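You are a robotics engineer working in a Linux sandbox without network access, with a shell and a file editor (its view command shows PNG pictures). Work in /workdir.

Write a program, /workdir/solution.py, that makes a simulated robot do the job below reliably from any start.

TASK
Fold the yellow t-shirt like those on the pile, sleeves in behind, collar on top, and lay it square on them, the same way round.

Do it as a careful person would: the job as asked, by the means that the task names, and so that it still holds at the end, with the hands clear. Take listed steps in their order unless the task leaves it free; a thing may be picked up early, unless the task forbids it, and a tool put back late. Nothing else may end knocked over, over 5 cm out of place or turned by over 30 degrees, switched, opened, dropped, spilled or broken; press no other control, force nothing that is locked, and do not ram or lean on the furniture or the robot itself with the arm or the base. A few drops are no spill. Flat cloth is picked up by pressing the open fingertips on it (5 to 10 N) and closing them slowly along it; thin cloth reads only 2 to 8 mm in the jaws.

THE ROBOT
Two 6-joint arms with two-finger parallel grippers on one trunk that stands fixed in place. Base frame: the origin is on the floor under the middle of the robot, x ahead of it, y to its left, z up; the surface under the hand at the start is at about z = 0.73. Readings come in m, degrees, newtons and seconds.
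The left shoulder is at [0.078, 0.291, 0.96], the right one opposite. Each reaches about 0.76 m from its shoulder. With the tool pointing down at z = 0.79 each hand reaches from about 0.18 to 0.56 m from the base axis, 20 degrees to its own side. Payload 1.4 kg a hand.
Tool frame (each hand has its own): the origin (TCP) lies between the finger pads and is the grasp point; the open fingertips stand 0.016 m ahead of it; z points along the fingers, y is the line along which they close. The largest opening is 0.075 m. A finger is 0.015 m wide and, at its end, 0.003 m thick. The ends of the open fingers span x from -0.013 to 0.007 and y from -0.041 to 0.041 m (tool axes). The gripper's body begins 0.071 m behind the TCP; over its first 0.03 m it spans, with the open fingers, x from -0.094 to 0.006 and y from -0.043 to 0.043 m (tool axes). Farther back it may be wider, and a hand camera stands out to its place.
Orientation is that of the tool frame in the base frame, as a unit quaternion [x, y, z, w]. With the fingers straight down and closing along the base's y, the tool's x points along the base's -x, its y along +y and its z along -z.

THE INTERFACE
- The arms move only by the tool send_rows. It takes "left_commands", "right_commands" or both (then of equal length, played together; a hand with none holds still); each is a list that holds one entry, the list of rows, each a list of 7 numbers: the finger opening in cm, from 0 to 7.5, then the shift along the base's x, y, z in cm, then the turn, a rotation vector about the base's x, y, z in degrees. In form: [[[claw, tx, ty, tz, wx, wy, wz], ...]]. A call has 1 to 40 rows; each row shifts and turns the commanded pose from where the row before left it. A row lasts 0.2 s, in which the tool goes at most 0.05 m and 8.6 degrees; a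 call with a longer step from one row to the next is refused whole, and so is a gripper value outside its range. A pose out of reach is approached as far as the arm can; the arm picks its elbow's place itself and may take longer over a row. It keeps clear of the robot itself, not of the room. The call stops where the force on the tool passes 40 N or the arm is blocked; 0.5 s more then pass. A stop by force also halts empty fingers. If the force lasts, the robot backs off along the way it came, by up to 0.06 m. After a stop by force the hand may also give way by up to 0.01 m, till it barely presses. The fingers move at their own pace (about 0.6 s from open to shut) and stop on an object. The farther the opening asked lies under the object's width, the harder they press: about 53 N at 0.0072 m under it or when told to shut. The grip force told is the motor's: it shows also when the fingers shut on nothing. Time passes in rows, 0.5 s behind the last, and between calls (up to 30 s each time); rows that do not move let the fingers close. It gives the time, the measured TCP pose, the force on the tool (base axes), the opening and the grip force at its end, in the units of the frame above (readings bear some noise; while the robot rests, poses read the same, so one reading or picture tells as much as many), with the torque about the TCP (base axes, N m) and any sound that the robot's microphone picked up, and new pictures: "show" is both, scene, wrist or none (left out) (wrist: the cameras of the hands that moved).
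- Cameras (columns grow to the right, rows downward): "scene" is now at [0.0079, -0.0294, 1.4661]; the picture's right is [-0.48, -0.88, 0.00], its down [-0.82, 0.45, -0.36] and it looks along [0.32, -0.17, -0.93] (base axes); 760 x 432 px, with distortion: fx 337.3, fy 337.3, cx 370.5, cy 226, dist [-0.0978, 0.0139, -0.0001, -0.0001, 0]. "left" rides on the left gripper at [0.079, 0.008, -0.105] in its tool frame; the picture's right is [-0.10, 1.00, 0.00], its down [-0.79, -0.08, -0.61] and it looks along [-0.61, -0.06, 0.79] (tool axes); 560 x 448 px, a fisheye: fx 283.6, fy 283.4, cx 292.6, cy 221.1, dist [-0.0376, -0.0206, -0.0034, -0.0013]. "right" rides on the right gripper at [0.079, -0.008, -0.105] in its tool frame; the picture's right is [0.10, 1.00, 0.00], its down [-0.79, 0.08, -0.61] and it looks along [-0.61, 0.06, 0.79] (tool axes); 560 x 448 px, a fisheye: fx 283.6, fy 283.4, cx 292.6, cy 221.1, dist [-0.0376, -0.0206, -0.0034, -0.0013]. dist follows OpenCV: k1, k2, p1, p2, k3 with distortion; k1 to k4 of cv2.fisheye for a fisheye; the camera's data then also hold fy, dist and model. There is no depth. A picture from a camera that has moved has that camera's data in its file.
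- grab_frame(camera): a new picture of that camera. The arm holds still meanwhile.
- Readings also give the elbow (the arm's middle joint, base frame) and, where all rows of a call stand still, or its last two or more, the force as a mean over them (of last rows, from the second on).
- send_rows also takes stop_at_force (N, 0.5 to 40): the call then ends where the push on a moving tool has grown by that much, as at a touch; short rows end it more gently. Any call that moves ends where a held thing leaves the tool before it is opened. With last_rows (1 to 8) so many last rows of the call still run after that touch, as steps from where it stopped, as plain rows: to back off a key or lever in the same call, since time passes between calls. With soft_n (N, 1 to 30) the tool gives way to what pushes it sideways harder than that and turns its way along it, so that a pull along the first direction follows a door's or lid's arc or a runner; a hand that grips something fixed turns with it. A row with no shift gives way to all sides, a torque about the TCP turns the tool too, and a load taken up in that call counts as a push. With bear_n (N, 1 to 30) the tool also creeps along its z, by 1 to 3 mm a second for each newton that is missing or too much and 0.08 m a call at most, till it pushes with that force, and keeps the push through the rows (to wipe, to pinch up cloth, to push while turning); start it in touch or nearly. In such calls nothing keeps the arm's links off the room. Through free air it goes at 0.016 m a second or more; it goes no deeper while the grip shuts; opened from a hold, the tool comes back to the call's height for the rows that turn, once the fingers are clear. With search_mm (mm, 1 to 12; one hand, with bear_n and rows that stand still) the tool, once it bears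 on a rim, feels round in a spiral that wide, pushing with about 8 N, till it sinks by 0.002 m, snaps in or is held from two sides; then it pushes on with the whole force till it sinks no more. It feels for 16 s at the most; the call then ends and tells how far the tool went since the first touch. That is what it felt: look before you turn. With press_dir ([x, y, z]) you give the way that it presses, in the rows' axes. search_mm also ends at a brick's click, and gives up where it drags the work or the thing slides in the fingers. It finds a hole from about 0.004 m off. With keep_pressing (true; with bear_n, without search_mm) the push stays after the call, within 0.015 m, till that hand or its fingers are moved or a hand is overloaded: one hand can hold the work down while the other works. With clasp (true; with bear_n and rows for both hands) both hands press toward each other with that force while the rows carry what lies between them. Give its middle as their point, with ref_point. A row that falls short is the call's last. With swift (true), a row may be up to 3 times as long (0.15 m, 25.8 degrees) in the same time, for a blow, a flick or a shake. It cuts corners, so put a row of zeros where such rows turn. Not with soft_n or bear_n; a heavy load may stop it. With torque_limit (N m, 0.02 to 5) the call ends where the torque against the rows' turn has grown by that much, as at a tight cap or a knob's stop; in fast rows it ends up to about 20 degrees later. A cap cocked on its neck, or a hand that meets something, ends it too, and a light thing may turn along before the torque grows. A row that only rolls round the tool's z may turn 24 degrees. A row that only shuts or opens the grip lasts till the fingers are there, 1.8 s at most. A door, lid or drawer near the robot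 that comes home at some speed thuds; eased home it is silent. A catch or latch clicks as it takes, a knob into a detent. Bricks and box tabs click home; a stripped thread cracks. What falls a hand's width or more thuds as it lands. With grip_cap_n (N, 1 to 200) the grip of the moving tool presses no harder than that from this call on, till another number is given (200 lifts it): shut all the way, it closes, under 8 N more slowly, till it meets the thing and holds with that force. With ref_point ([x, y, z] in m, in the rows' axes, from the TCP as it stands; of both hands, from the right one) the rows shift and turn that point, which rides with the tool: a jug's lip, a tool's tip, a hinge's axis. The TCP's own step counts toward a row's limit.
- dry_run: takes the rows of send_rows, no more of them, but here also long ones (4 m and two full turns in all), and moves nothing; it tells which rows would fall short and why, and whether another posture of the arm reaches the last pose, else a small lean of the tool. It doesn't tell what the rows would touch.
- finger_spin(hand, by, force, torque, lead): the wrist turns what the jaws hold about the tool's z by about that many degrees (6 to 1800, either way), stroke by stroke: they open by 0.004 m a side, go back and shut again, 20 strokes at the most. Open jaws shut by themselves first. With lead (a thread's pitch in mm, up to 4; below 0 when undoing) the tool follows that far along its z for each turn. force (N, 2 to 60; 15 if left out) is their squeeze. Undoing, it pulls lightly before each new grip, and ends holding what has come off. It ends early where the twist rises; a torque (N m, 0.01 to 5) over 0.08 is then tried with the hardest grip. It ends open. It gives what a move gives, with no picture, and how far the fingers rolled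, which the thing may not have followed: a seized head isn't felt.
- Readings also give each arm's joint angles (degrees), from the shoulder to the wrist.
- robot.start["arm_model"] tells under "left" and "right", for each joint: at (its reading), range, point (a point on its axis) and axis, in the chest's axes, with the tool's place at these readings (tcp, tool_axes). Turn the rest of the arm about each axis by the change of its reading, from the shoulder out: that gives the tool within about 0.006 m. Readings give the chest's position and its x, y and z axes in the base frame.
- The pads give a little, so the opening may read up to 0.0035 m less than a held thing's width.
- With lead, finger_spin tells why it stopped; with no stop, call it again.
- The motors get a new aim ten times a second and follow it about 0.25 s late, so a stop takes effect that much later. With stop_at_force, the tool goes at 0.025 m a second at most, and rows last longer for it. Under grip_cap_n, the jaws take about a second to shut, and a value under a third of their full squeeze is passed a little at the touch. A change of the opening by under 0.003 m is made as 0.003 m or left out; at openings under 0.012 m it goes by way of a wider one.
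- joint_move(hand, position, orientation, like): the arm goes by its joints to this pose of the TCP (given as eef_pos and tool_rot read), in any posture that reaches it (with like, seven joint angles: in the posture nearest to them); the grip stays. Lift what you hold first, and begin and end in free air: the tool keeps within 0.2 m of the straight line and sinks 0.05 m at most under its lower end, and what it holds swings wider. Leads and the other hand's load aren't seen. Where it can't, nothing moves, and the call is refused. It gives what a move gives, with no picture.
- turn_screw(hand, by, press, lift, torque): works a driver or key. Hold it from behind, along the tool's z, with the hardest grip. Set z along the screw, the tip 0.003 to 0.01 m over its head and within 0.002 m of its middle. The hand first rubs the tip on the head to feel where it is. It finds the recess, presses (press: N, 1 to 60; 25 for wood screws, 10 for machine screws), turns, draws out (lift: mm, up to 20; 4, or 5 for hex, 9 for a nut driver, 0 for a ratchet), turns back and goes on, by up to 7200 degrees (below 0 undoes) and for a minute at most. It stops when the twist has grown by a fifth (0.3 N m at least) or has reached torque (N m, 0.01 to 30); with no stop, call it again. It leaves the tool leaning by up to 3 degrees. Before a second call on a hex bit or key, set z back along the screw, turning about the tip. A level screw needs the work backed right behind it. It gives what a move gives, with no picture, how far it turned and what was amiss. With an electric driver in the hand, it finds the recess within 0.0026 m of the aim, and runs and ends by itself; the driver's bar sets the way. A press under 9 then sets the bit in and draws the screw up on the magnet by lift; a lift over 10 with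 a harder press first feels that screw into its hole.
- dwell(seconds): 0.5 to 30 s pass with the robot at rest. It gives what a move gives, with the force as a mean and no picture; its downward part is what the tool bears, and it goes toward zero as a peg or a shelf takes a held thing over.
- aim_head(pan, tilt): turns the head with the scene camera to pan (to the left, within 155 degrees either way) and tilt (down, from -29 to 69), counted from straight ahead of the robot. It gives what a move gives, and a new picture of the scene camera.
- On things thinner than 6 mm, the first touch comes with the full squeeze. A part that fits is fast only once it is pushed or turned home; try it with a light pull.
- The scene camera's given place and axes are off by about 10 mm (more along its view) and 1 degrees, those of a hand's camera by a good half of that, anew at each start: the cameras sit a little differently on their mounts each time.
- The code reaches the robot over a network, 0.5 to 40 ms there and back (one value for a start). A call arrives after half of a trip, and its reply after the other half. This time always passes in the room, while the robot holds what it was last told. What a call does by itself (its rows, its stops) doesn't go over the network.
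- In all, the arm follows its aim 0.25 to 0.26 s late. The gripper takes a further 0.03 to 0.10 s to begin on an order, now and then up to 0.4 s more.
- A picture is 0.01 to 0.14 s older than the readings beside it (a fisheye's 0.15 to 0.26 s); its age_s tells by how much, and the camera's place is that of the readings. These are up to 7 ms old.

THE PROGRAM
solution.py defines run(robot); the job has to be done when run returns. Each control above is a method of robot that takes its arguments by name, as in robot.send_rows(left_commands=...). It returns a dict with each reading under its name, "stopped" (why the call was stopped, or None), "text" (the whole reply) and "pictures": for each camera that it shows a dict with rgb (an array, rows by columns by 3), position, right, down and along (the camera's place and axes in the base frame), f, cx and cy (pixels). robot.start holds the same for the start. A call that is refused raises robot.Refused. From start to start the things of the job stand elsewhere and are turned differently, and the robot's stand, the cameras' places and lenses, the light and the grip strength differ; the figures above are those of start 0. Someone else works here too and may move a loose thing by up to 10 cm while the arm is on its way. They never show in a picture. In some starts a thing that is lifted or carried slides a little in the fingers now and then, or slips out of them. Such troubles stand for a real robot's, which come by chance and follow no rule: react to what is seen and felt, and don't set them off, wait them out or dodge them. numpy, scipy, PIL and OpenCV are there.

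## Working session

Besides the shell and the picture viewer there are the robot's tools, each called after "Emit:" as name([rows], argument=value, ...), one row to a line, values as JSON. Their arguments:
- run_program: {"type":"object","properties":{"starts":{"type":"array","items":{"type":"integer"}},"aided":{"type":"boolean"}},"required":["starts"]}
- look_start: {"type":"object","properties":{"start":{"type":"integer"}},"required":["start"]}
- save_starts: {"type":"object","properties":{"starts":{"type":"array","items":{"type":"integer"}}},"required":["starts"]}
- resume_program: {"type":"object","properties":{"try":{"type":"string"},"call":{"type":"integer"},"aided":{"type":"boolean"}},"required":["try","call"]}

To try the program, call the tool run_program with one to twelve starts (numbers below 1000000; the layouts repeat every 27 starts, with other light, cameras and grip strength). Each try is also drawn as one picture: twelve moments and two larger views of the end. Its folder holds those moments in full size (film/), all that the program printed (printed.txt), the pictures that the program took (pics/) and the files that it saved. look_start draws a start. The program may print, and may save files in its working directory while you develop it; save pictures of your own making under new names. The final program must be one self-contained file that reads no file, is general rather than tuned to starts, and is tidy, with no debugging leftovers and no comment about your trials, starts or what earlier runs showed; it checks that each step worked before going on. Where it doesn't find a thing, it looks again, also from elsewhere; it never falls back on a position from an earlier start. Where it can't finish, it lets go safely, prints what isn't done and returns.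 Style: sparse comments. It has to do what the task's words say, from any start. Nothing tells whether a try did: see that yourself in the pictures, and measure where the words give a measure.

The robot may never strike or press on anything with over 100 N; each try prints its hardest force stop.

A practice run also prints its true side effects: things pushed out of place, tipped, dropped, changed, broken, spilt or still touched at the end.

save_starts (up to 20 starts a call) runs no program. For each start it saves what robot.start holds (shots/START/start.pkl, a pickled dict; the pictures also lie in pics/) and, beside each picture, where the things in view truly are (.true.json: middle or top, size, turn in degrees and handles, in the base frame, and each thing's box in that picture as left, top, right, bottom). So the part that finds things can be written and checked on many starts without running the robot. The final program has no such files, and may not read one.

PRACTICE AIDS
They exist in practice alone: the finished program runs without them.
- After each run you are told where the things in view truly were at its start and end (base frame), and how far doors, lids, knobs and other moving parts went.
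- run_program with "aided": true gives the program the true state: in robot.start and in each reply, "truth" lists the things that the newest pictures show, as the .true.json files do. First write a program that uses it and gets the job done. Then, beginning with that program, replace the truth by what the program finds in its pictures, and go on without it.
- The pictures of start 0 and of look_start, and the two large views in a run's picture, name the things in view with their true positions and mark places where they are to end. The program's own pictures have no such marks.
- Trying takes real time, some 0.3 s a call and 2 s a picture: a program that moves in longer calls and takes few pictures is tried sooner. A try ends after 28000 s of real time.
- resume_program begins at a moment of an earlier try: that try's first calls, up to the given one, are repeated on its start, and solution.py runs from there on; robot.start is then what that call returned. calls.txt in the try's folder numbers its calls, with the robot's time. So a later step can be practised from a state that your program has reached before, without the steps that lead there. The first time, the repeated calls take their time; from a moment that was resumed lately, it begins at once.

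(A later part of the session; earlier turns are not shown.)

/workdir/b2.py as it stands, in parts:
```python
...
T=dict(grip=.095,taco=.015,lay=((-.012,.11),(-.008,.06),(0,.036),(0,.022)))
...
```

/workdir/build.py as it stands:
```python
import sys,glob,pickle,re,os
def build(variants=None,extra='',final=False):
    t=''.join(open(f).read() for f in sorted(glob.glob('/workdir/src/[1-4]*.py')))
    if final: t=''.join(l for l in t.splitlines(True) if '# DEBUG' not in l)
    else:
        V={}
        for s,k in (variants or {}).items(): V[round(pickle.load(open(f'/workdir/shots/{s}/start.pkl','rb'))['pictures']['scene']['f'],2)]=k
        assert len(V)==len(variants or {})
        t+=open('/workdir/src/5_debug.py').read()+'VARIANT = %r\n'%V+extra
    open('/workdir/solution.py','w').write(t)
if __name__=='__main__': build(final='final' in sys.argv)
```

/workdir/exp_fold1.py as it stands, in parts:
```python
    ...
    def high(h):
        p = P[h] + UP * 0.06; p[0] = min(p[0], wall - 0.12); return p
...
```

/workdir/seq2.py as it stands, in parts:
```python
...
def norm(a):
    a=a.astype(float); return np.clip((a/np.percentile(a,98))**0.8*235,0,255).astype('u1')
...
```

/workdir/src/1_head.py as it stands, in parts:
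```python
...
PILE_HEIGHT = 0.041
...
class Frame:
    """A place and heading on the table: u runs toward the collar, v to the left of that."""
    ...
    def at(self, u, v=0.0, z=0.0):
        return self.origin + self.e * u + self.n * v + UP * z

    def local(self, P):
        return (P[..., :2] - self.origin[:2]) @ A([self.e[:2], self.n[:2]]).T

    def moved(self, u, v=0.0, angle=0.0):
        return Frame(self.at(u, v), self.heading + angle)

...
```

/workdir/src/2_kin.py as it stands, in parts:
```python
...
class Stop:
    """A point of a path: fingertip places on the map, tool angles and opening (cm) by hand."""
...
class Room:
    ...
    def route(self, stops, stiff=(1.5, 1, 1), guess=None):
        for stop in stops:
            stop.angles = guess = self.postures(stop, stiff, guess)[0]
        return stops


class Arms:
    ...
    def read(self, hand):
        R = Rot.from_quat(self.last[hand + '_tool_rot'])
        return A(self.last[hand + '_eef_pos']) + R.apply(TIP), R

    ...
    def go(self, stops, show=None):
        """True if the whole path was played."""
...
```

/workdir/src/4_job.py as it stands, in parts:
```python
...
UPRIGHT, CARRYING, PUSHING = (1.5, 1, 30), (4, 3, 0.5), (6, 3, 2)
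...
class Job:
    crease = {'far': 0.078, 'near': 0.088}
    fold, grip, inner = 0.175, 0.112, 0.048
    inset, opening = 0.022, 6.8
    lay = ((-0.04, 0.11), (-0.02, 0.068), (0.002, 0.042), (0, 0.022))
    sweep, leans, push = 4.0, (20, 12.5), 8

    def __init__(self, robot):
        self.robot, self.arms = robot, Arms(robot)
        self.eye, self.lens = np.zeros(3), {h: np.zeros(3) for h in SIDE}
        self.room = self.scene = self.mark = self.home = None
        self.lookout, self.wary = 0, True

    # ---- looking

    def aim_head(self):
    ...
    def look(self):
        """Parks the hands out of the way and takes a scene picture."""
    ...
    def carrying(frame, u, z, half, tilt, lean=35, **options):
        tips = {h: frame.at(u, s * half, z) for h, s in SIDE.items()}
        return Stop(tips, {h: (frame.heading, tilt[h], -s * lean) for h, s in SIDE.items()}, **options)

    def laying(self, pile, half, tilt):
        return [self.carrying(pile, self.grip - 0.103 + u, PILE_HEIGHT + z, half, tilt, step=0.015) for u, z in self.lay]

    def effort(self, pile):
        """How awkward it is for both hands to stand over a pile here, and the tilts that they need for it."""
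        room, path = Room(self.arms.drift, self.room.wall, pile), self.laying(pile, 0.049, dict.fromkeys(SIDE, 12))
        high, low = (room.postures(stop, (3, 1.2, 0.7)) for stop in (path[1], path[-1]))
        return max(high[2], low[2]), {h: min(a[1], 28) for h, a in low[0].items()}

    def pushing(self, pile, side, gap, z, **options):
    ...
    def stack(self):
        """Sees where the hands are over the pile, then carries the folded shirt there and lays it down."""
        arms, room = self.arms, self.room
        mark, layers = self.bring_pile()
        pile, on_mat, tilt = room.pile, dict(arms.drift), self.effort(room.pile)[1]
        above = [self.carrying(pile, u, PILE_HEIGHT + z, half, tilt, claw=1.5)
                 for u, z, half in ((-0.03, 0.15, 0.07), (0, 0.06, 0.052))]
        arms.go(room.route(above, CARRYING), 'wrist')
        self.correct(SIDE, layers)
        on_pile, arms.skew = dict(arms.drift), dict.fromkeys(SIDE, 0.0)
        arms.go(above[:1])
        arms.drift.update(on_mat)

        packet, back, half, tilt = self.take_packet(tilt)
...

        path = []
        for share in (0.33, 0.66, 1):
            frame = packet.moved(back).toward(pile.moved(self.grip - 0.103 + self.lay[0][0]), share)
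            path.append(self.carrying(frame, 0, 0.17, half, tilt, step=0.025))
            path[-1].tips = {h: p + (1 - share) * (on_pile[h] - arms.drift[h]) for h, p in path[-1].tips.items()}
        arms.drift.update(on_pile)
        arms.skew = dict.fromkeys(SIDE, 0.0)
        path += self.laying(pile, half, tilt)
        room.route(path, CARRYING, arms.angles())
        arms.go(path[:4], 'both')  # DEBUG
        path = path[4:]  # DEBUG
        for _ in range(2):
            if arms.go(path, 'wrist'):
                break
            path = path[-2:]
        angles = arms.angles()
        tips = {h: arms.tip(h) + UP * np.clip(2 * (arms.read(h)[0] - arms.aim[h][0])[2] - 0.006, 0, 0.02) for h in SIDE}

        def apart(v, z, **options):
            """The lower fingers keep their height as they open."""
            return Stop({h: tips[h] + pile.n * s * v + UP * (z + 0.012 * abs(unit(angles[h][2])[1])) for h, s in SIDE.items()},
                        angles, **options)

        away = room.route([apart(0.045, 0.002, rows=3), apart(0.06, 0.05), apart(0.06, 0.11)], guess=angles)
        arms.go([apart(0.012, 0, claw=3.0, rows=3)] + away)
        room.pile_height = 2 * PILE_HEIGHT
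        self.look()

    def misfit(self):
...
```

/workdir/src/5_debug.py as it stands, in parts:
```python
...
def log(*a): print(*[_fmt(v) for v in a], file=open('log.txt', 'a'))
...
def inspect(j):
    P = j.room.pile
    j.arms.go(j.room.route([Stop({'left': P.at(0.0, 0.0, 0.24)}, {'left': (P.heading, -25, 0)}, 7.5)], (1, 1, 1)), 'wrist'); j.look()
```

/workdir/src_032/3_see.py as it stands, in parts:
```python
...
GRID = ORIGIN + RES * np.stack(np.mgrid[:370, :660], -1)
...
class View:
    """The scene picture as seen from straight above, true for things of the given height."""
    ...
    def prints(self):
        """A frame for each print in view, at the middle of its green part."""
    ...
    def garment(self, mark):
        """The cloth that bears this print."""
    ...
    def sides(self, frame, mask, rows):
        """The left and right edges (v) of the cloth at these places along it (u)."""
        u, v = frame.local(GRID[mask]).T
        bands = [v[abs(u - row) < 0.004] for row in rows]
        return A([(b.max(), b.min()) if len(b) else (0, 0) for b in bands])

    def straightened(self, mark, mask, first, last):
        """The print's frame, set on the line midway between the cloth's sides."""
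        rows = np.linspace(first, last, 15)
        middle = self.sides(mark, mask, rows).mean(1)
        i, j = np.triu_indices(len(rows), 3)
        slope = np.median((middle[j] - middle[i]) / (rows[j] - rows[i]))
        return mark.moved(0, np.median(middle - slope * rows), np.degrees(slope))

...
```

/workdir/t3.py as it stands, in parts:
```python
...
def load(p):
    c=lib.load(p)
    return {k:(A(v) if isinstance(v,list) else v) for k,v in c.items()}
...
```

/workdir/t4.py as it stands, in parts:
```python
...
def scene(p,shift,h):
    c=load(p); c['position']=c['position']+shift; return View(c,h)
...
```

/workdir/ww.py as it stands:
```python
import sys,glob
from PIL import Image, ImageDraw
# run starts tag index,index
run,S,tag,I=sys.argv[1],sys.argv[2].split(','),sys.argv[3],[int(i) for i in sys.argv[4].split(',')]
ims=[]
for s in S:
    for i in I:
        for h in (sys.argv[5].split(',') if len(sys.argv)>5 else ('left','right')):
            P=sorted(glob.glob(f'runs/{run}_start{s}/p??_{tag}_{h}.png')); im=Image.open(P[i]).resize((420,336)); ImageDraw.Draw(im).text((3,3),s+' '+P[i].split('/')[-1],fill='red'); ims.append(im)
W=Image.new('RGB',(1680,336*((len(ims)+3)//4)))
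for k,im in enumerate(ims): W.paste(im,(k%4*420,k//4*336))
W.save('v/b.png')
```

View /workdir/v/b.png

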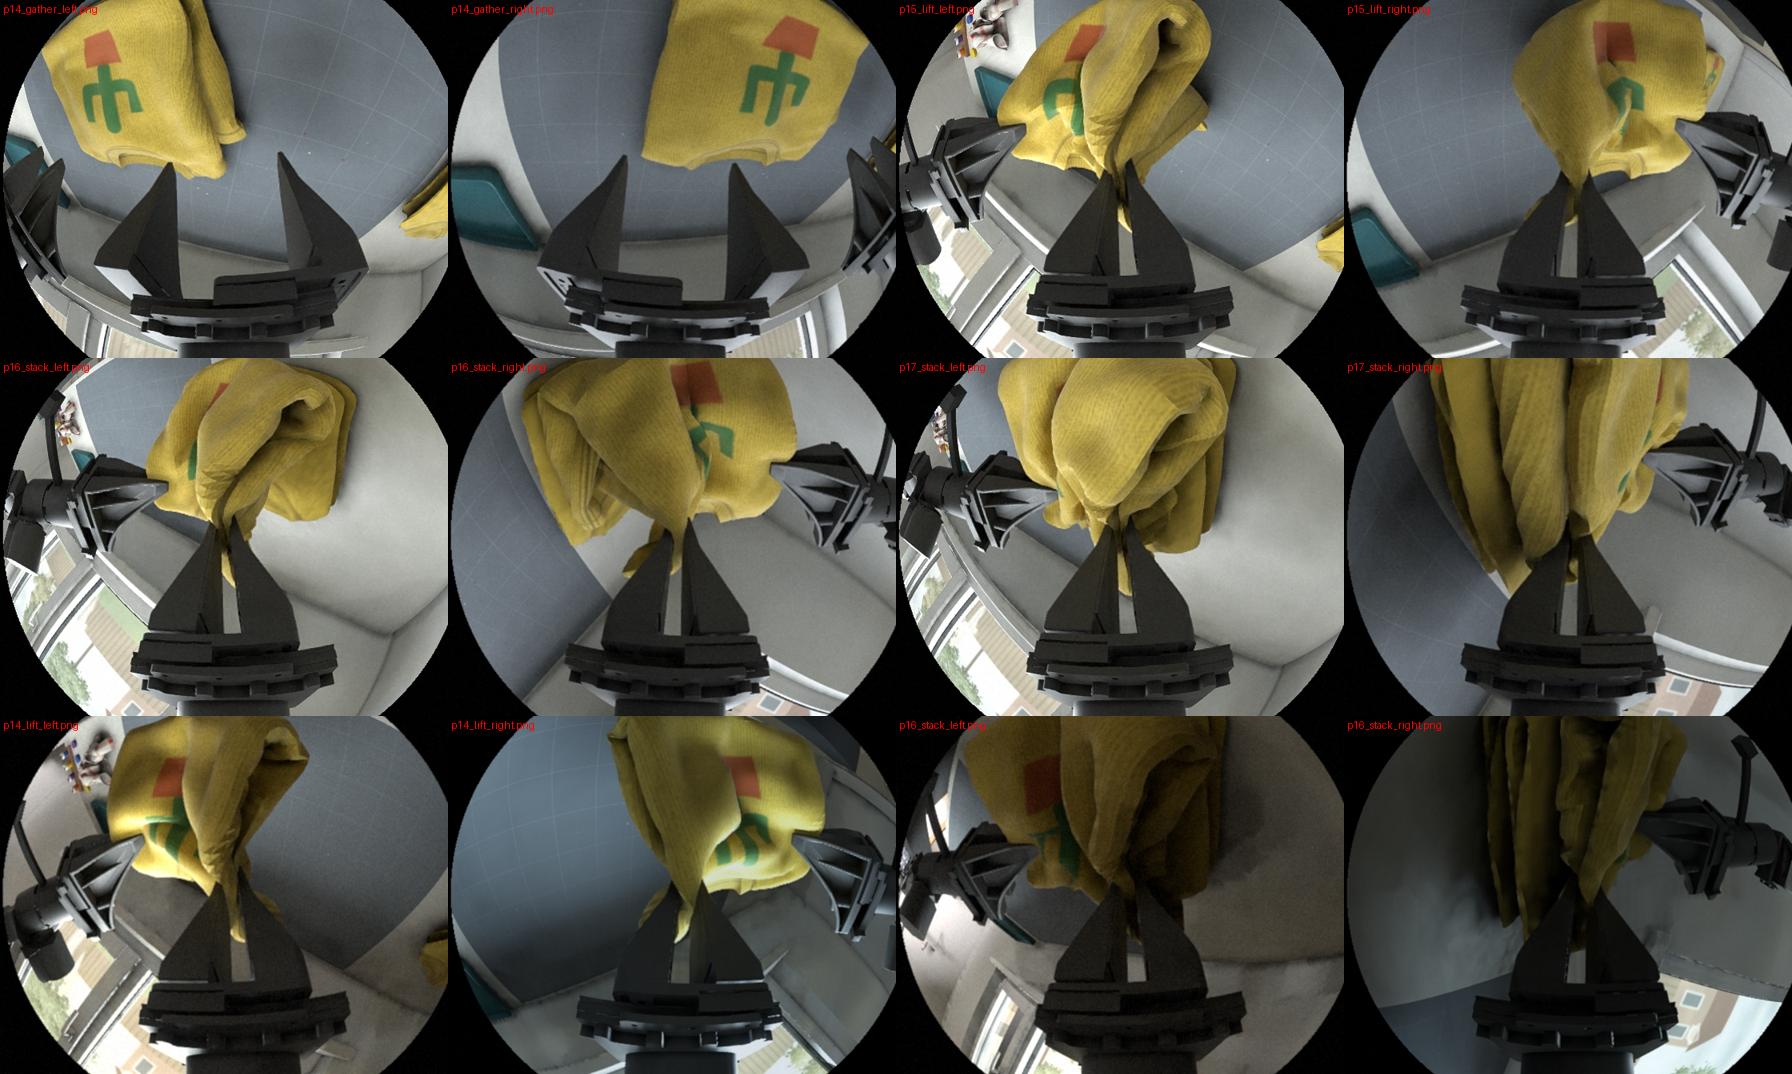

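```bash
cd /workdir && cat b.py b2.py tr.py; for s in 0 1 2 6 9 13 15 17 19 22 24 26; do echo "== $s"; grep -A9 '#pile print' runs/033_start$s/log.txt | grep '^stack' | sed 's/ \+r[0-9]* t[0-9.]*//' | cut -c1-150 | sed -n 2p; done; python3 - <<'E'
import glob,json,numpy as np,solution as S,lib
for s in [0,1,2,6,9,13,15,17,19,22,24,26]:
    P=sorted(glob.glob(f'runs/033_start{s}/p*look*scene.png')); i=[k for k,p in enumerate(P) if 'look_stack' in p][0]
    c=lib.load(P[i-1][:-4]); c['position']=np.array(c['position'])+c['eye']
    for k in ('right','down','along'): c[k]=np.array(c[k])
    p=sorted([t for t in c['truth'] if t['name'].startswith('folded')],key=lambda q:-q['centre'][2]); T=S.Frame(p[0]['centre'],p[0]['yaw']+90)
    v=S.View(c,S.PILE_HEIGHT-0.002); m=min(v.prints(),key=T.distance)
    mask=v.garment(m)&(np.linalg.norm(m.local(S.GRID),axis=2)<0.16); f=v.straightened(m,mask,-0.035,0.075); far=np.percentile(f.local(S.GRID[mask])[:,0],99.7); f=f.moved(far-0.085,0.002)
    print(s,'mark in est',(f.local(m.origin)*1000).round(),'est in true',(T.local(f.origin)*1000).round(),round(f.heading-T.heading,1),'mark head',round(m.heading-T.heading,1),'lower',(T.local(np.array(p[1]['centre']))*1000).round(), (v.sides(f,mask,[-0.04,0,0.04])*1000).round().tolist())
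E
```

```text
from build import build
build()
from build import build
M=dict(grip=.11)
N=dict(grip=.06,clear=.2,lay=((.085,.13),(.05,.09),(.015,.045),(0,.022)))
P=dict(grip=.08,clear=.19,lay=((.05,.12),(.035,.085),(.012,.045),(0,.022)))
T=dict(grip=.095,taco=.015,lay=((-.012,.11),(-.008,.06),(0,.036),(0,.022)))
H2=dict(ahead=.15,height=.155,level=.09)
O=dict(over=.04); L=dict(leans=(26,12))
build({3:{**M},4:{**N,**H2},5:{**P,**O},7:{**T,**H2,**L},10:{**N,**L},14:{**M,**H2,**O},16:{**T},18:{**P,**H2},19:{**N,**O},20:{**T,**L},21:{**P,**L},2:{**M,**H2}})
import sys,glob,json,numpy as np,solution as S
run=sys.argv[1]
for s in sys.argv[2].split(','):
    P=sorted(glob.glob(f'runs/{run}_start{s}/p*look*scene.json')); out=s.rjust(3)
    for tag in ('fold_half',''):
        Q=[p for p in P if tag in p]
        if not Q: continue
        T=json.load(open(Q[-1])).get('truth') or []; t=[t for t in T if t['name']=='yellow t-shirt']
        if not t: continue
        t=t[0]; c=np.array(t['corners']); p=sorted([q for q in T if q['name'].startswith('folded')],key=lambda q:-q['centre'][2])
        if t['centre'][2]>0.77: F=S.Frame(p[0]['centre'],p[0]['yaw']+90); base=0.771
        else: F=S.Frame(c.mean(0),0); base=0.73
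        c=F.local(c); c=c[np.argsort(c[:,0])]; near,far=c[:2],c[2:]; near=near[np.argsort(-near[:,1])]; far=far[np.argsort(-far[:,1])]
        f=lambda a:'(%s)'%' '.join('%d,%d'%tuple(np.round(q*1000)) for q in np.atleast_2d(a))
        out+=' | near%s far%s hem%s neck%s h%d'%(f(near),f(far),f(F.local(np.array(t['own_corners'][:2]))),f(F.local(np.array(t['neck']))),1000*(t['top_z']-base))
    print(out)
== 0
stack | l 0.487 0.357 0.793 (9 20 -54) e[-1,0,2] Fz 2 g 7.3/11 | r 0.521 0.279 0.805 (7 37 57) e[9,0,11] Fz 2 g 7.2/48
== 1
stack | l 0.532 0.396 0.799 (-26 11 -9) e[1,0,7] Fz 1 g 7.6/9 | r 0.491 0.327 0.806 (-25 16 71) e[1,1,11] Fz 3 g 6.8/9
== 2
stack | l 0.364 0.456 0.797 (-2 12 -34) e[-2,3,4] Fz 2 g 7.5/12 | r 0.369 0.386 0.810 (-1 20 69) e[-1,5,13] Fz 3 g 6.3/6
== 6
stack | l 0.422 0.420 0.798 (-18 14 -30) e[2,4,5] Fz 2 g 7.2/16 | r 0.392 0.327 0.798 (-18 13 48) e[-2,-2,5] Fz 0 g 8.1/18
== 9
stack | l 0.543 0.280 0.800 (4 20 -34) e[4,1,7] Fz 1 g 7.6/14 | r 0.555 0.164 0.796 (5 26 47) e[0,2,6] Fz 1 g 6.8/12
== 13
stack | l 0.420 0.460 0.798 (-31 12 -26) e[-3,1,4] Fz 1 g 7.0/13 | r 0.371 0.393 0.804 (-33 8 72) e[-4,0,8] Fz 3 g 7.7/14
== 15
stack | l 0.380 0.486 0.796 (-10 11 -33) e[1,3,3] Fz 1 g 6.7/12 | r 0.370 0.377 0.794 (-10 16 62) e[0,-1,3] Fz 0 g 8.6/20
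== 17
stack | l 0.475 0.381 0.799 (-21 12 -29) e[-7,3,7] Fz 1 g 7.3/16 | r 0.455 0.334 0.817 (-21 14 61) e[-9,14,19] Fz 4 g 7.3/40
== 19
stack | l 0.479 0.361 0.794 (0 20 -30) e[3,0,2] Fz -0 g 4.8/56 | r 0.485 0.289 0.808 (1 20 66) e[0,3,13] Fz 2 g 5.3/56
== 22
stack | l 0.522 0.298 0.798 (18 12 -34) e[3,0,6] Fz 2 g 7.0/12 | r 0.555 0.201 0.800 (17 35 65) e[0,3,8] Fz 0 g 7.3/14
== 24
stack | l 0.568 0.368 0.804 (-2 32 -32) e[3,4,10] Fz 1 g 7.6/13 | r 0.568 0.276 0.806 (-6 43 75) e[1,0,11] Fz 4 g 6.6/11
== 26
stack | l 0.279 0.478 0.799 (4 4 -27) e[2,4,4] Fz 1 g 7.6/15 | r 0.291 0.390 0.803 (5 12 61) e[1,2,9] Fz 3 g 6.8/16
0 mark in est [-25.   1.] est in true [ -5. -10.] -0.5 mark head 1.7 lower [-5.  8.] [[80.0, -81.0], [81.0, -87.0], [86.0, -87.0]]
1 mark in est [-30.   6.] est in true [ 1. -5.] 0.2 mark head 5.1 lower [-11.   2.] [[81.0, -84.0], [82.0, -87.0], [85.0, -89.0]]
2 mark in est [-28.   3.] est in true [8. 4.] -1.1 mark head 3.9 lower [-6.  4.] [[79.0, -83.0], [81.0, -86.0], [86.0, -88.0]]
6 mark in est [-30.   4.] est in true [ -8. -10.] -1.5 mark head 2.9 lower [-9.  3.] [[81.0, -84.0], [82.0, -87.0], [85.0, -89.0]]
9 mark in est [-26.  -2.] est in true [-7. 10.] 0.7 mark head 3.4 lower [-6.  6.] [[78.0, -81.0], [80.0, -85.0], [84.0, -87.0]]
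13 mark in est [-31.   6.] est in true [ -7. -28.] -1.3 mark head 3.7 lower [-13.   4.] [[80.0, -85.0], [81.0, -90.0], [85.0, -88.0]]
15 mark in est [-29.   5.] est in true [-14. -16.] -2.5 mark head 2.8 lower [-8.  4.] [[80.0, -84.0], [83.0, -86.0], [86.0, -89.0]]
17 mark in est [-31.   6.] est in true [19.  0.] -2.3 mark head 2.8 lower [-9.  2.] [[82.0, -86.0], [85.0, -88.0], [88.0, -90.0]]
19 mark in est [-26.   1.] est in true [ -5. -12.] -0.9 mark head 2.7 lower [-6.  3.] [[78.0, -82.0], [80.0, -86.0], [82.0, -86.0]]
22 mark in est [-25.  -4.] est in true [6. 2.] 0.3 mark head 2.3 lower [-5.  8.] [[79.0, -82.0], [81.0, -86.0], [83.0, -85.0]]
24 mark in est [-26.   2.] est in true [ 9. -8.] 0.8 mark head 2.4 lower [-7.  2.] [[80.0, -84.0], [82.0, -90.0], [83.0, -87.0]]
26 mark in est [-27.   3.] est in true [ 6. -1.] -1.9 mark head 3.1 lower [-6.  7.] [[78.0, -82.0], [81.0, -85.0], [84.0, -87.0]]
```

```bash
cd /workdir && cat > off.py <<'E'
import sys,glob,json,re,numpy as np,solution as S
rows=[]
for run in sys.argv[1].split(','):
  for d in sorted(glob.glob(f'runs/{run}_start*'),key=lambda d:int(d.split('start')[1])):
    P=sorted(glob.glob(d+'/p*look_stack_scene.json'))
    if not P: continue
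    T=json.load(open(P[-1])).get('truth') or []; t=[t for t in T if t['name']=='yellow t-shirt']
    if not t or t[0]['centre'][2]<0.77: continue
    t=t[0]; p=sorted([q for q in T if q['name'].startswith('folded')],key=lambda q:-q['centre'][2]); F=S.Frame(p[0]['centre'],p[0]['yaw']+90)
    L=[l for l in open(d+'/log.txt') if l.startswith('stack')]
    m=re.findall(r'\((-?\d+) (-?\d+) (-?\d+)\) e\[(-?\d+),(-?\d+),(-?\d+)\]',L[-2]); a=np.array(m,int)
    c=F.local(np.array(t['corners']))*1000; ce=F.local(np.array(t['centre']))*1000; nk=F.local(np.array(t['neck']))*1000
    print(d[5:].ljust(12),'centre %3d %3d neck %3d %3d L %3d R %3d near %3d'%(*ce,*nk,c[:,1].max(),c[:,1].min(),c[:,0].min()),'lean',a[0,2],a[1,2],'tilt',a[0,1],a[1,1],'ez',a[0,5],a[1,5],'ey',a[0,4],a[1,4],'open',t['lies_open'],'h %d'%(t['top_z']*1000-771))
E
python3 off.py 030,031,032,033
```

```text
030_start2   centre -14   5 neck  87   7 L  87 R -86 near -98 lean -34 70 tilt 11 29 ez 3 12 ey 4 5 open 0.28 h 40
030_start3   centre -12   3 neck  92   8 L  84 R -79 near -104 lean -33 43 tilt 13 14 ez 8 -1 ey 8 -1 open 0.28 h 44
030_start4   centre -11  -9 neck  95 -12 L 100 R -105 near -104 lean -34 35 tilt 0 0 ez -4 7 ey 2 -2 open 0.31 h 40
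030_start5   centre   0  -2 neck  99 -16 L  87 R -101 near -84 lean -35 35 tilt 12 12 ez 4 9 ey -2 0 open 0.3 h 42
030_start7   centre -18  -8 neck  76 -12 L  73 R -96 near -102 lean -31 49 tilt 14 16 ez 6 6 ey -2 5 open 0.28 h 43
030_start10  centre   3   4 neck 108  25 L  77 R -88 near -88 lean -32 70 tilt 11 10 ez -2 24 ey 0 2 open 0.29 h 44
030_start14  centre  -7  -1 neck  97 -16 L  93 R -93 near -88 lean -26 48 tilt 11 12 ez 5 10 ey 3 0 open 0.31 h 41
030_start16  centre -13   3 neck  83  -2 L  93 R -83 near -99 lean -34 35 tilt 11 12 ez 2 1 ey 0 6 open 0.28 h 43
030_start18  centre  -5  -4 neck  98  -7 L  97 R -99 near -96 lean -31 49 tilt 13 21 ez 4 14 ey 6 4 open 0.31 h 35
030_start19  centre   6 -11 neck  99  -1 L  49 R -102 near -96 lean -34 75 tilt 11 18 ez -1 20 ey -1 4 open 0.28 h 48
030_start20  centre -11   9 neck  90  10 L  95 R -84 near -101 lean -33 43 tilt 10 13 ez 4 5 ey -1 7 open 0.28 h 43
030_start21  centre  -4  11 neck  89  19 L 110 R -85 near -86 lean -34 78 tilt 13 4 ez 4 7 ey 5 0 open 0.27 h 42
031_start0   centre -13  11 neck  56   2 L  94 R -75 near -102 lean -36 71 tilt 13 47 ez 6 12 ey 1 1 open 0.24 h 52
031_start1   centre  -9  13 neck  94   8 L 103 R -67 near -95 lean -14 69 tilt 14 17 ez 8 5 ey 2 2 open 0.29 h 43
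031_start6   centre  -4   7 neck  88   2 L  84 R -70 near -88 lean -34 74 tilt 13 32 ez 4 8 ey 3 0 open 0.25 h 50
031_start8   centre -11   6 neck  82  13 L  90 R -87 near -100 lean -34 65 tilt 13 33 ez 3 5 ey 3 0 open 0.26 h 41
031_start9   centre -27 -13 neck  33 -17 L  92 R -103 near -100 lean -34 63 tilt 11 33 ez 5 8 ey 1 2 open 0.23 h 52
031_start12  centre -12   3 neck  85  12 L  89 R -81 near -91 lean -29 77 tilt 16 9 ez 5 10 ey 6 2 open 0.27 h 42
031_start13  centre -23  13 neck  77 -21 L  96 R -74 near -114 lean -25 75 tilt 8 9 ez 3 7 ey 3 -1 open 0.27 h 53
031_start17  centre  -7 -19 neck  73  48 L  98 R -142 near -94 lean -20 78 tilt 11 26 ez 11 25 ey 9 10 open 0.29 h 56
031_start22  centre -23  -7 neck  68 -15 L  90 R -99 near -111 lean -33 65 tilt 12 45 ez -3 5 ey -2 -2 open 0.27 h 50
031_start24  centre   0   1 neck  74 -22 L  82 R -101 near -74 lean -49 65 tilt 27 58 ez 17 12 ey -1 -3 open 0.24 h 60
031_start25  centre -12   0 neck  87  -2 L  80 R -87 near -94 lean -33 77 tilt 10 13 ez 2 10 ey 3 2 open 0.28 h 38
031_start26  centre -13   9 neck  91  -1 L  93 R -77 near -112 lean -32 63 tilt -5 13 ez 4 11 ey 5 3 open 0.28 h 40
032_start0   centre  -6  20 neck  65   9 L 105 R -71 near -101 lean -38 71 tilt 20 38 ez 9 11 ey 1 0 open 0.24 h 59
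032_start1   centre -11   9 neck  94   1 L  91 R -82 near -95 lean -17 74 tilt 17 16 ez 5 7 ey 1 2 open 0.29 h 38
032_start2   centre  -9   9 neck  80  10 L  84 R -83 near -94 lean -34 72 tilt 11 21 ez 6 15 ey 3 5 open 0.24 h 49
032_start6   centre -10   0 neck  95   5 L  89 R -90 near -96 lean -33 53 tilt 14 14 ez 7 11 ey 7 2 open 0.28 h 41
032_start9   centre -25   2 neck  55   0 L  90 R -89 near -139 lean -34 66 tilt 12 34 ez 8 8 ey -1 1 open 0.25 h 55
032_start13  centre -22  10 neck  70  -4 L  84 R -79 near -109 lean -24 77 tilt 6 8 ez 5 5 ey 2 1 open 0.26 h 49
032_start15  centre  -7   1 neck  96  12 L  84 R -89 near -86 lean -33 63 tilt 12 16 ez 4 4 ey 4 1 open 0.28 h 42
032_start17  centre  24 -58 neck  67 -136 L  74 R -160 near -46 lean -38 81 tilt 20 17 ez 35 41 ey 8 6 open 0.24 h 54
032_start19  centre  -3  10 neck  85   5 L 101 R -74 near -78 lean -34 74 tilt 15 41 ez 4 15 ey 2 4 open 0.26 h 48
032_start22  centre -11   8 neck  91  11 L 102 R -92 near -89 lean -34 58 tilt 12 30 ez 7 3 ey 0 1 open 0.3 h 46
032_start24  centre -13  23 neck  98  19 L 120 R -73 near -103 lean -34 58 tilt 33 20 ez 0 10 ey 3 1 open 0.29 h 47
032_start26  centre -21  11 neck  80  16 L  97 R -76 near -103 lean -26 59 tilt 3 12 ez 6 9 ey 3 2 open 0.29 h 39
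033_start0   centre -12   1 neck  81   2 L  99 R -91 near -110 lean -54 57 tilt 20 37 ez 2 11 ey 0 0 open 0.28 h 51
033_start1   centre  -7  15 neck 105   5 L 107 R -78 near -94 lean -9 71 tilt 11 16 ez 7 11 ey 0 1 open 0.3 h 44
033_start2   centre -15  12 neck  73  12 L  95 R -70 near -102 lean -34 69 tilt 12 20 ez 4 13 ey 3 5 open 0.26 h 49
033_start6   centre -13   6 neck  91  10 L  95 R -95 near -95 lean -30 48 tilt 14 13 ez 5 5 ey 4 -2 open 0.29 h 52
033_start9   centre -11  -6 neck  95  -1 L  92 R -95 near -94 lean -34 47 tilt 20 26 ez 7 6 ey 1 2 open 0.31 h 46
033_start13  centre -15   6 neck  84  -1 L  91 R -92 near -105 lean -26 72 tilt 12 8 ez 4 8 ey 1 0 open 0.28 h 47
033_start15  centre  -8   0 neck  97   7 L  93 R -85 near -88 lean -33 62 tilt 11 16 ez 3 3 ey 3 -1 open 0.31 h 46
033_start17  centre  -7   7 neck  95  -3 L 101 R -86 near -103 lean -29 61 tilt 12 14 ez 7 19 ey 3 14 open 0.3 h 41
033_start19  centre  -8  12 neck  94   4 L  96 R -61 near -106 lean -30 66 tilt 20 20 ez 2 13 ey 0 3 open 0.29 h 49
033_start22  centre  -6   9 neck  92  14 L 103 R -87 near -92 lean -34 65 tilt 12 35 ez 6 8 ey 0 3 open 0.3 h 41
033_start24  centre  -9  15 neck  94  14 L  99 R -77 near -97 lean -32 75 tilt 32 43 ez 10 11 ey 4 0 open 0.28 h 51
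033_start26  centre  -9   9 neck  94   1 L  96 R -74 near -91 lean -27 61 tilt 4 12 ez 4 9 ey 4 2 open 0.28 h 45
```

```bash
cd /workdir && for s in 0 19; do grep -A22 '#packet' runs/033_start$s/log.txt | grep -v truth | sed 's/ \+r[0-9]* t/ t/' | cut -c1-210 | sed '/^lift/q'; done; cat gs.py; python3 gs.py 033 0; python3 ww.py 033 0,2,19,9 gather 0
```

```text
  #packet [0.32,0.015,0.73] 2.099 [[0.093,-0.097],[0.101,-0.098],[0.106,-0.101],[0.096,-0.102],[0.099,-0.103]] 0.228
gather t130.1 | l 0.301 0.103 0.789 (2 16 -13) e[1,-2,4] Fz 1 g 66.1/0 | r 0.333 -0.050 0.796 (2 28 13) e[3,1,5] Fz 2 g 66.3/0
   locate l change [-10,-28] d [6,-21,5] rot [-2,-2,4] k 0.83 n 254
   locate r change [4,6] d [-3,-21,1] rot [-2,-1,-3] k 0.98 n 232
gather t132.7 | l 0.307 0.124 0.737 (2 16 -11) e[-3,-1,0] Fz 2 g 66.1/0 | r 0.327 -0.048 0.745 (2 28 14) e[4,0,6] Fz 8 g 66.3/0
gather t133.6 | l 0.304 0.126 0.734 (2 15 -10) e[-5,1,-3] Fz 1 g 66.1/0 | r 0.328 -0.048 0.745 (2 28 14) e[4,-1,0] Fz 4 g 66.3/0
gather t137.3 | l 0.307 0.103 0.725 (2 16 -17) e[-3,6,-4] Fz 4 g 3.2/54 | r 0.331 -0.019 0.747 (2 29 22) e[8,1,7] Fz 7 g 7.5/50
gather t139.0 | l 0.305 0.124 0.774 (2 15 -11) e[-4,-1,-5] Fz -2 g 66.1/0
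gather t139.9 | r 0.333 -0.018 0.750 (3 30 31) e[11,2,8] Fz 3 g 7.3/49
gather t141.7 | l 0.309 0.118 0.735 (2 16 -11) e[-1,0,0] Fz 1 g 75.0/0
gather t142.6 | l 0.306 0.120 0.733 (2 15 -10) e[-3,2,-2] Fz 4 g 74.8/0
gather t144.2 | l 0.305 0.121 0.730 (2 15 -9) e[-6,35,3] Fz 2 g 53.6/0
    ! stopped in row 5 (left hand): the force on the tool passed its limit at 40 N (the readings are from after the stop); the commanded pose is now the measured one
gather t145.9 | l 0.306 0.119 0.775 (1 15 -10) e[-3,1,-3] Fz -2 g 74.5/0
gather t147.6 | l 0.309 0.119 0.732 (1 16 -6) e[-1,1,1] Fz 2 g 74.5/0
gather t148.5 | l 0.309 0.119 0.732 (1 16 -6) e[-1,1,0] Fz 3 g 74.5/0
gather t152.2 | l 0.311 0.090 0.728 (1 16 -13) e[1,4,1] Fz 7 g 8.1/16
lift t154.8 | l 0.279 0.087 0.886 (1 16 -32) e[-2,3,-7] Fz -2 g 7.3/12 | r 0.301 -0.021 0.906 (3 30 35) e[8,0,0] Fz -1 g 7.2/48
  #packet [0.328,-0.009,0.73] 5.078 [[0.086,-0.087],[0.088,-0.091],[0.095,-0.1],[0.103,-0.105],[0.11,-0.109]] 0.223
gather t121.7 | l 0.314 0.076 0.789 (4 19 -12) e[1,-4,4] Fz 1 g 65.6/0 | r 0.334 -0.073 0.795 (5 16 13) e[3,3,4] Fz 2 g 65.5/0
   locate l change [-7,-14] d [0,-16,6] rot [-2,-7,1] k 0.83 n 276
   locate r change [-6,-2] d [-2,-27,0] rot [-3,1,-3] k 0.91 n 257
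gather t124.3 | l 0.318 0.085 0.736 (5 18 -10) e[-2,-2,0] Fz 2 g 65.6/0 | r 0.338 -0.066 0.743 (5 17 14) e[3,-1,4] Fz 5 g 65.5/0
gather t125.2 | l 0.314 0.088 0.733 (5 18 -10) e[-5,1,-3] Fz 1 g 65.6/0 | r 0.338 -0.066 0.744 (5 17 14) e[3,0,0] Fz 4 g 65.5/0
gather t128.6 | l 0.321 0.061 0.727 (4 19 -17) e[-1,2,0] Fz 7 g 4.9/56 | r 0.336 -0.038 0.745 (5 16 22) e[3,0,6] Fz 8 g 6.1/32
lift t131.2 | l 0.292 0.058 0.886 (4 19 -31) e[0,2,-6] Fz -1 g 4.8/56 | r 0.302 -0.044 0.895 (4 16 36) e[0,-3,-9] Fz -2 g 5.4/56
import sys,glob,re,numpy as np
rows=[]
for run in sys.argv[1].split(','):
  for d in sorted(glob.glob(f'runs/{run}_start*')):
    L=open(d+'/log.txt').read()
    if '#packet' not in L: continue
    L=L[L.index('#packet'):].split('\n'); sides=eval(re.search(r'(\[\[.*\]\])',L[0])[1]); w=sides[2][0]-sides[2][1]
    G=[l for l in L if l.startswith('gather')]; loc=[l for l in L if 'locate' in l][:2]
    if len(G)<3: continue
    for h in 'lr':
        def P(l):
            m=re.search(r'\| '+h+r' (\S+) (\S+) (\S+) \((\S+) (\S+) (\S+)\) e\[(.*?),(.*?),(.*?)\] Fz (\S+) g (.*?)/(\d+)',l); return [float(x) for x in m.groups()] if m else None
        a,b,c=P(G[0]),P(G[1]),P(G[2]); lo=[l for l in loc if 'locate '+h in l][0]; m=re.search(r'd \[.*?,.*?,(.*?)\] rot \[(.*?),.*k (\S+)',lo)
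        if not c or c[10]>20: continue
        s=1 if h=='r' else -1
        rows.append((c[10],'%s %s w%3d g%4.1f/%2d | dz%3s rot%3d k%s | touch z%3d tilt%3d lean%3d F%2d | end z%3d lean%3d F%2d ey%3d'%(d[5:].replace('_start',' ').ljust(6),h,w*1000,c[10],c[11],m[1],s*int(m[2]),m[3],b[2]*1000-730,b[4],s*b[5],b[9],c[2]*1000-730,s*c[5],c[9],-s*c[7])))
rows.sort()
k=int(sys.argv[2])
for r in rows[:k]+[(0,'...')]+rows[k::4]: print(r[1])
print(len(rows))
...
0
```

View /workdir/v/b.png

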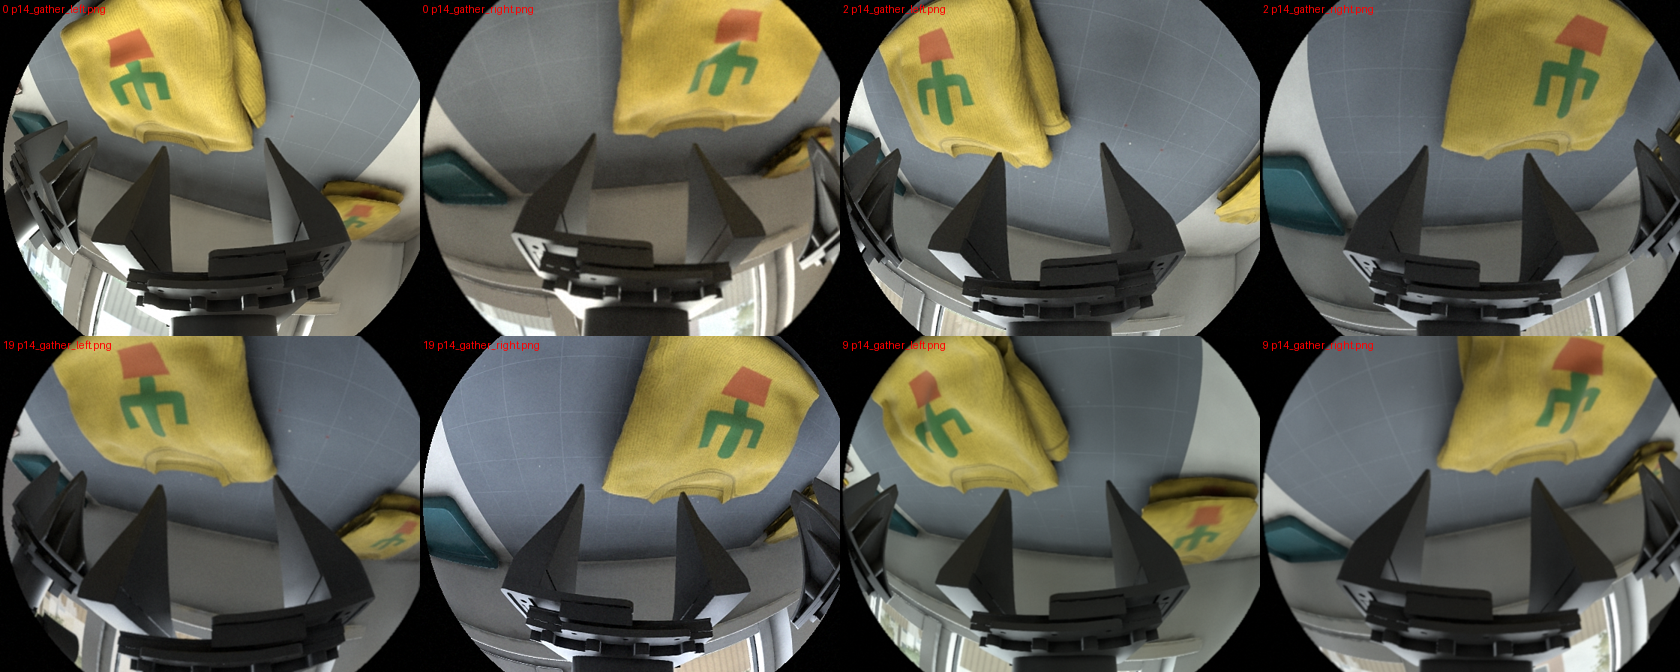

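```bash
cd /workdir && python3 fl.py 033 0,1,2,6,9,13,15,17,19,22,24,26; grep -h '#half' runs/033_start{0,1,2,6,9,13,15,17,19,22,24,26}/log.txt; grep -h -B1 -A3 '#half' runs/033_start{0,2,9,24}/log.txt | sed 's/ \+r[0-9]* t/ t/' | cut -c1-170
```

```text
  0  1 n049 f335 | hem L   4,  40 R   4,-149 slv L 285, -22 R 311,-232 h26 | hem L  -9,  62 R   1, -28 slv L 272, -17 R 287,  13 h24 w 190 178 nk 372 -4
  1  1 n028 f350 | hem L   4,  36 R   4,-149 slv L 298, -34 R 312,-231 h21 | hem L  -4,  30 R   3, -19 slv L 296,  11 R 299,   8 h28 w 168 162 nk 369 -17
  2 -1 n028 f350 | hem L   2, 150 R   1, -38 slv L 309, 228 R 300,  48 h20 | hem L   1,  23 R  -3, -38 slv L 287,   8 R 291,  -4 h27 w 166 166 nk 375 7
  6 -1 n064 f347 | hem L   3, 149 R  16,  -5 slv L 310, 230 R 327,  32 h23 | hem L   0,  12 R   6, -10 slv L 310, -42 R 314,  30 h26 w 156 186 nk 374 11
  9  1 n028 f338 | hem L   4,  21 R   7,-148 slv L 303, -26 R 312,-232 h23 | hem L  -3,  38 R  -1, -32 slv L 289, -17 R 298,  23 h28 w 176 166 nk 368 -10
 13  1 n048 f350 | hem L   8,  29 R   3,-149 slv L 297, -45 R 308,-231 h20 | hem L  -4,  27 R   4, -24 slv L 301, -46 R 311,  34 h29 w 160 164 nk 375 -4
 15 -1 n028 f350 | hem L   3, 149 R   7, -31 slv L 310, 232 R 309,  -8 h25 | hem L   0,  23 R   0, -41 slv L 294,  -4 R 292, -22 h30 w 172 168 nk 371 11
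 17 -1 n028 f350 | hem L   5, 148 R   6, -35 slv L 312, 230 R 306,  43 h22 | hem L   2,  30 R  -2, -43 slv L 295,  -7 R 295,  30 h23 w 172 180 nk 374 5
 19 -1 n058 f339 | hem L   2, 150 R  19, -55 slv L 309, 231 R 312,  32 h25 | hem L   0,   2 R  14, -54 slv L 310, -36 R 301,  21 h24 w 140 188 nk 373 10
 22  1 n028 f347 | hem L   5,  34 R   4,-149 slv L 304, -41 R 313,-231 h21 | hem L  -8,  40 R  11, -39 slv L 295, -30 R 310,  17 h28 w 170 178 nk 368 -5
 24 -1 n028 f350 | hem L   2, 150 R   7, -25 slv L 309, 230 R 300,  31 h23 | hem L  -1,  16 R  -1, -21 slv L 305, -16 R 291,  24 h25 w 156 170 nk 373 4
 26  1 n052 f337 | hem L   7,  36 R   3,-149 slv L 294, -35 R 310,-232 h26 | hem L  -5,  41 R  -2, -20 slv L 271, -24 R 282, -20 h32 w 170 158 nk 367 -6
  #half 0.150 0.055 0.130
  #half 0.150 0.055 0.130
  #half 0.150 0.055 0.130
  #half 0.150 0.055 0.130
  #half 0.150 0.055 0.130
  #half 0.150 0.055 0.130
  #half 0.150 0.055 0.130
  #half 0.150 0.055 0.130
  #half 0.150 0.055 0.130
  #half 0.150 0.055 0.130
  #half 0.150 0.055 0.130
  #half 0.150 0.055 0.130
pinch t87.3 | l 0.355 0.076 0.728 (-90 28 0) e[-5,-2,-1] Fz 9 g 7.9/13 | r 0.369 -0.033 0.740 (89 27 0) e[1,0,0] Fz 8 g 7.6/14
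  #half 0.150 0.055 0.130
lift t91.1 | l 0.507 0.075 0.884 (-90 27 0) e[-2,-1,3] Fz -2 g 7.6/12 | r 0.519 -0.033 0.893 (89 29 -2) e[1,1,2] Fz -2 g 7.0/12
fold_half t95.6 | l 0.235 0.076 0.749 (-90 29 -1) e[5,-3,3] Fz 2 g 7.6/13 | r 0.244 -0.029 0.758 (89 29 0) e[6,2,2] Fz 1 g 7.0/12
let_go t97.8 | l 0.227 0.195 0.835 (-90 28 0) e[4,-1,-2] Fz -1 g 29.8/0 | r 0.236 -0.147 0.844 (89 28 0) e[7,1,-3] Fz 1 g 30.3/0
--
pinch t82.1 | l 0.400 0.042 0.736 (-83 30 0) e[1,0,-1] Fz 9 g 7.6/18 | r 0.417 -0.045 0.739 (96 30 -2) e[0,4,0] Fz 7 g 7.3/18
  #half 0.150 0.055 0.130
lift t86.2 | l 0.544 0.061 0.890 (-82 29 4) e[-3,1,2] Fz -2 g 7.4/17 | r 0.563 -0.030 0.893 (94 31 -15) e[-3,2,4] Fz -1 g 7.0/17
fold_half t90.7 | l 0.273 0.024 0.757 (-83 29 0) e[4,-3,4] Fz 1 g 7.4/18 | r 0.292 -0.060 0.754 (97 29 -2) e[4,4,-1] Fz 0 g 7.2/17
let_go t92.9 | l 0.261 0.143 0.844 (-83 28 0) e[2,0,1] Fz -0 g 30.2/0 | r 0.278 -0.183 0.840 (96 28 0) e[-3,-1,-5] Fz -2 g 29.6/0
--
pinch t83.0 | l 0.415 0.010 0.737 (-87 26 0) e[0,-1,0] Fz 10 g 7.2/21 | r 0.419 -0.097 0.733 (91 28 0) e[-2,-1,-1] Fz 8 g 7.2/24
  #half 0.150 0.055 0.130
lift t87.0 | l 0.558 0.017 0.890 (-85 33 9) e[-6,0,2] Fz -2 g 6.8/20 | r 0.568 -0.091 0.884 (94 32 -9) e[-3,1,-1] Fz 1 g 6.8/22
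fold_half t91.5 | l 0.291 0.005 0.753 (-88 28 0) e[5,-2,0] Fz -0 g 6.8/20 | r 0.295 -0.099 0.748 (92 28 0) e[4,2,-1] Fz -0 g 6.8/22
let_go t93.7 | l 0.280 0.119 0.844 (-87 27 0) e[3,-4,0] Fz -1 g 30.4/0 | r 0.281 -0.217 0.836 (91 27 0) e[-3,0,-4] Fz -1 g 30.0/0
--
pinch t82.9 | l 0.402 0.056 0.735 (-91 32 0) e[0,0,0] Fz 8 g 8.3/24 | r 0.395 -0.026 0.738 (88 32 0) e[-2,2,0] Fz 8 g 6.9/20
  #half 0.150 0.055 0.130
lift t86.8 | l 0.548 0.050 0.888 (-89 30 6) e[-3,-3,2] Fz -1 g 8.3/23 | r 0.545 -0.032 0.891 (91 38 -5) e[-1,-1,3] Fz -1 g 6.9/19
fold_half t91.4 | l 0.274 0.057 0.751 (-91 31 0) e[2,-2,0] Fz -1 g 8.3/23 | r 0.271 -0.022 0.757 (89 32 -1) e[4,3,3] Fz -1 g 6.9/20
let_go t93.7 | l 0.260 0.179 0.836 (-90 30 0) e[-4,2,-5] Fz -1 g 29.4/0 | r 0.260 -0.145 0.841 (88 31 -1) e[2,-1,-2] Fz 0 g 29.7/0
```

```bash
cd /workdir && cp -r src src_033 && cat build.py && python3 - <<'E'
import re
p='src/4_job.py'; s=open(p).read()
s=s.replace("""    sweep, leans, push = 4.0, (20, 12.5), 8
""","""    sweep, leans, push = 4.0, (20, 12.5), 8
    spread, stroke, weight = 0.0, 0.022, 2.5
""")
s=s.replace("""        return max(high[2], low[2]), {h: min(a[1], 28) for h, a in low[0].items()}
""","""        return max(high[2], low[2]), {h: min(a[1], 28) for h, a in low[0].items()}, low[0]['right'][2]
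""")
s=s.replace('''"""How awkward it is for both hands to stand over a pile here, and the tilts that they need for it."""''','''"""How awkward it is for both hands to stand over a pile here, the tilts that they need, and the right hand's lean."""''')
s=s.replace("""        pile, on_mat, tilt = room.pile, dict(arms.drift), self.effort(room.pile)[1]
""","""        _, tilt, lean = self.effort(room.pile)
        pile, on_mat = room.pile.moved(0, -0.00035 * max(lean - 42, 0)), dict(arms.drift)
""")
s=s.replace("""        path += self.laying(pile, half, tilt)
""","""        path += self.laying(pile, half + self.spread, tilt)
""")
s=s.replace("""        room.pile_height = 2 * PILE_HEIGHT
        self.look()
""","""        self.look()  # DEBUG
        self.smooth(pile, tilt)
        room.pile_height = 2 * PILE_HEIGHT
        self.look()

    def smooth(self, pile, tilt):
        \"\"\"Strokes the top layer outward from the middle.\"\"\"
        def stop(half, z, **options):
            return self.carrying(pile, 0.015, PILE_HEIGHT + z, half, tilt, claw=0, **options)

        inner, outer = 0.045, 0.045 + self.stroke
        path = [stop(0.075, 0.13), stop(inner, 0.055), stop(inner, 0.012, step=0.015), stop(inner, 0.012, press=self.weight, rows=2),
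                stop(outer, 0.012, press=self.weight, step=0.005), stop(outer, 0.045, step=0.012), stop(0.1, 0.13)]
        self.room.route(path, CARRYING)
        self.arms.go(path[:4], 'wrist')
        self.arms.go(path[4:5], 'wrist')
        self.arms.go(path[5:])
""")
s=s.replace("""        arms.go(path[:4], 'both')  # DEBUG
        path = path[4:]  # DEBUG
""","")
s=s.replace("        self.look()  # DEBUG\n        self.smooth","        peek(self)  # DEBUG\n        self.smooth")
open(p,'w').write(s)
p='src/5_debug.py'; s=open(p).read()
s=s.replace("P.at(0.0, 0.0, 0.24)","P.at(-0.05, 0.0, 0.22)")
s+="""def peek(j):
    P = j.room.pile; j.look()
    j.arms.go(j.room.route([Stop({'left': P.at(-0.05, 0.0, 0.22)}, {'left': (P.heading, -25, 0)})], (1, 1, 1)), 'wrist')
"""
open(p,'w').write(s)
E
cat > b2.py <<'E'
from build import build
S=dict(spread=.008)
A=dict(stroke=.022,weight=2.5); B=dict(stroke=.035,weight=1.5); C=dict(stroke=.022,weight=4.5)
build({2:A,13:A,8:{**B,**S},25:{**C},3:{**A,**S},4:B,5:{**C,**S},7:{**B,**S},10:{**A,**S},11:C,14:B,21:{**A,**S}})
E
python3 b2.py && python3 fake.py 14 3 | tail -5
```

```text
import sys,glob,pickle,re,os
def build(variants=None,extra='',final=False):
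    t=''.join(open(f).read() for f in sorted(glob.glob('/workdir/src/[1-4]*.py')))
    if final: t=''.join(l for l in t.splitlines(True) if '# DEBUG' not in l)
    else:
        V={}
        for s,k in (variants or {}).items(): V[round(pickle.load(open(f'/workdir/shots/{s}/start.pkl','rb'))['pictures']['scene']['f'],2)]=k
        assert len(V)==len(variants or {})
        t+=open('/workdir/src/5_debug.py').read()+'VARIANT = %r\n'%V+extra
    open('/workdir/solution.py','w').write(t)
if __name__=='__main__': build(final='final' in sys.argv)
  #effort (np.float64(-56.35034546559555), 0, 0)
  #pile [0.369,0.35,0.73] 4.529 0 0
  #packet [0.326,0.01,0.73] 1.055 [[0.093,-0.093],[0.091,-0.093],[0.096,-0.096],[0.098,-0.098],[0.101,-0.097]] 0.217
  #pile print 0.000 0.000
  #top [-0.041,-0.011] 4.210
```

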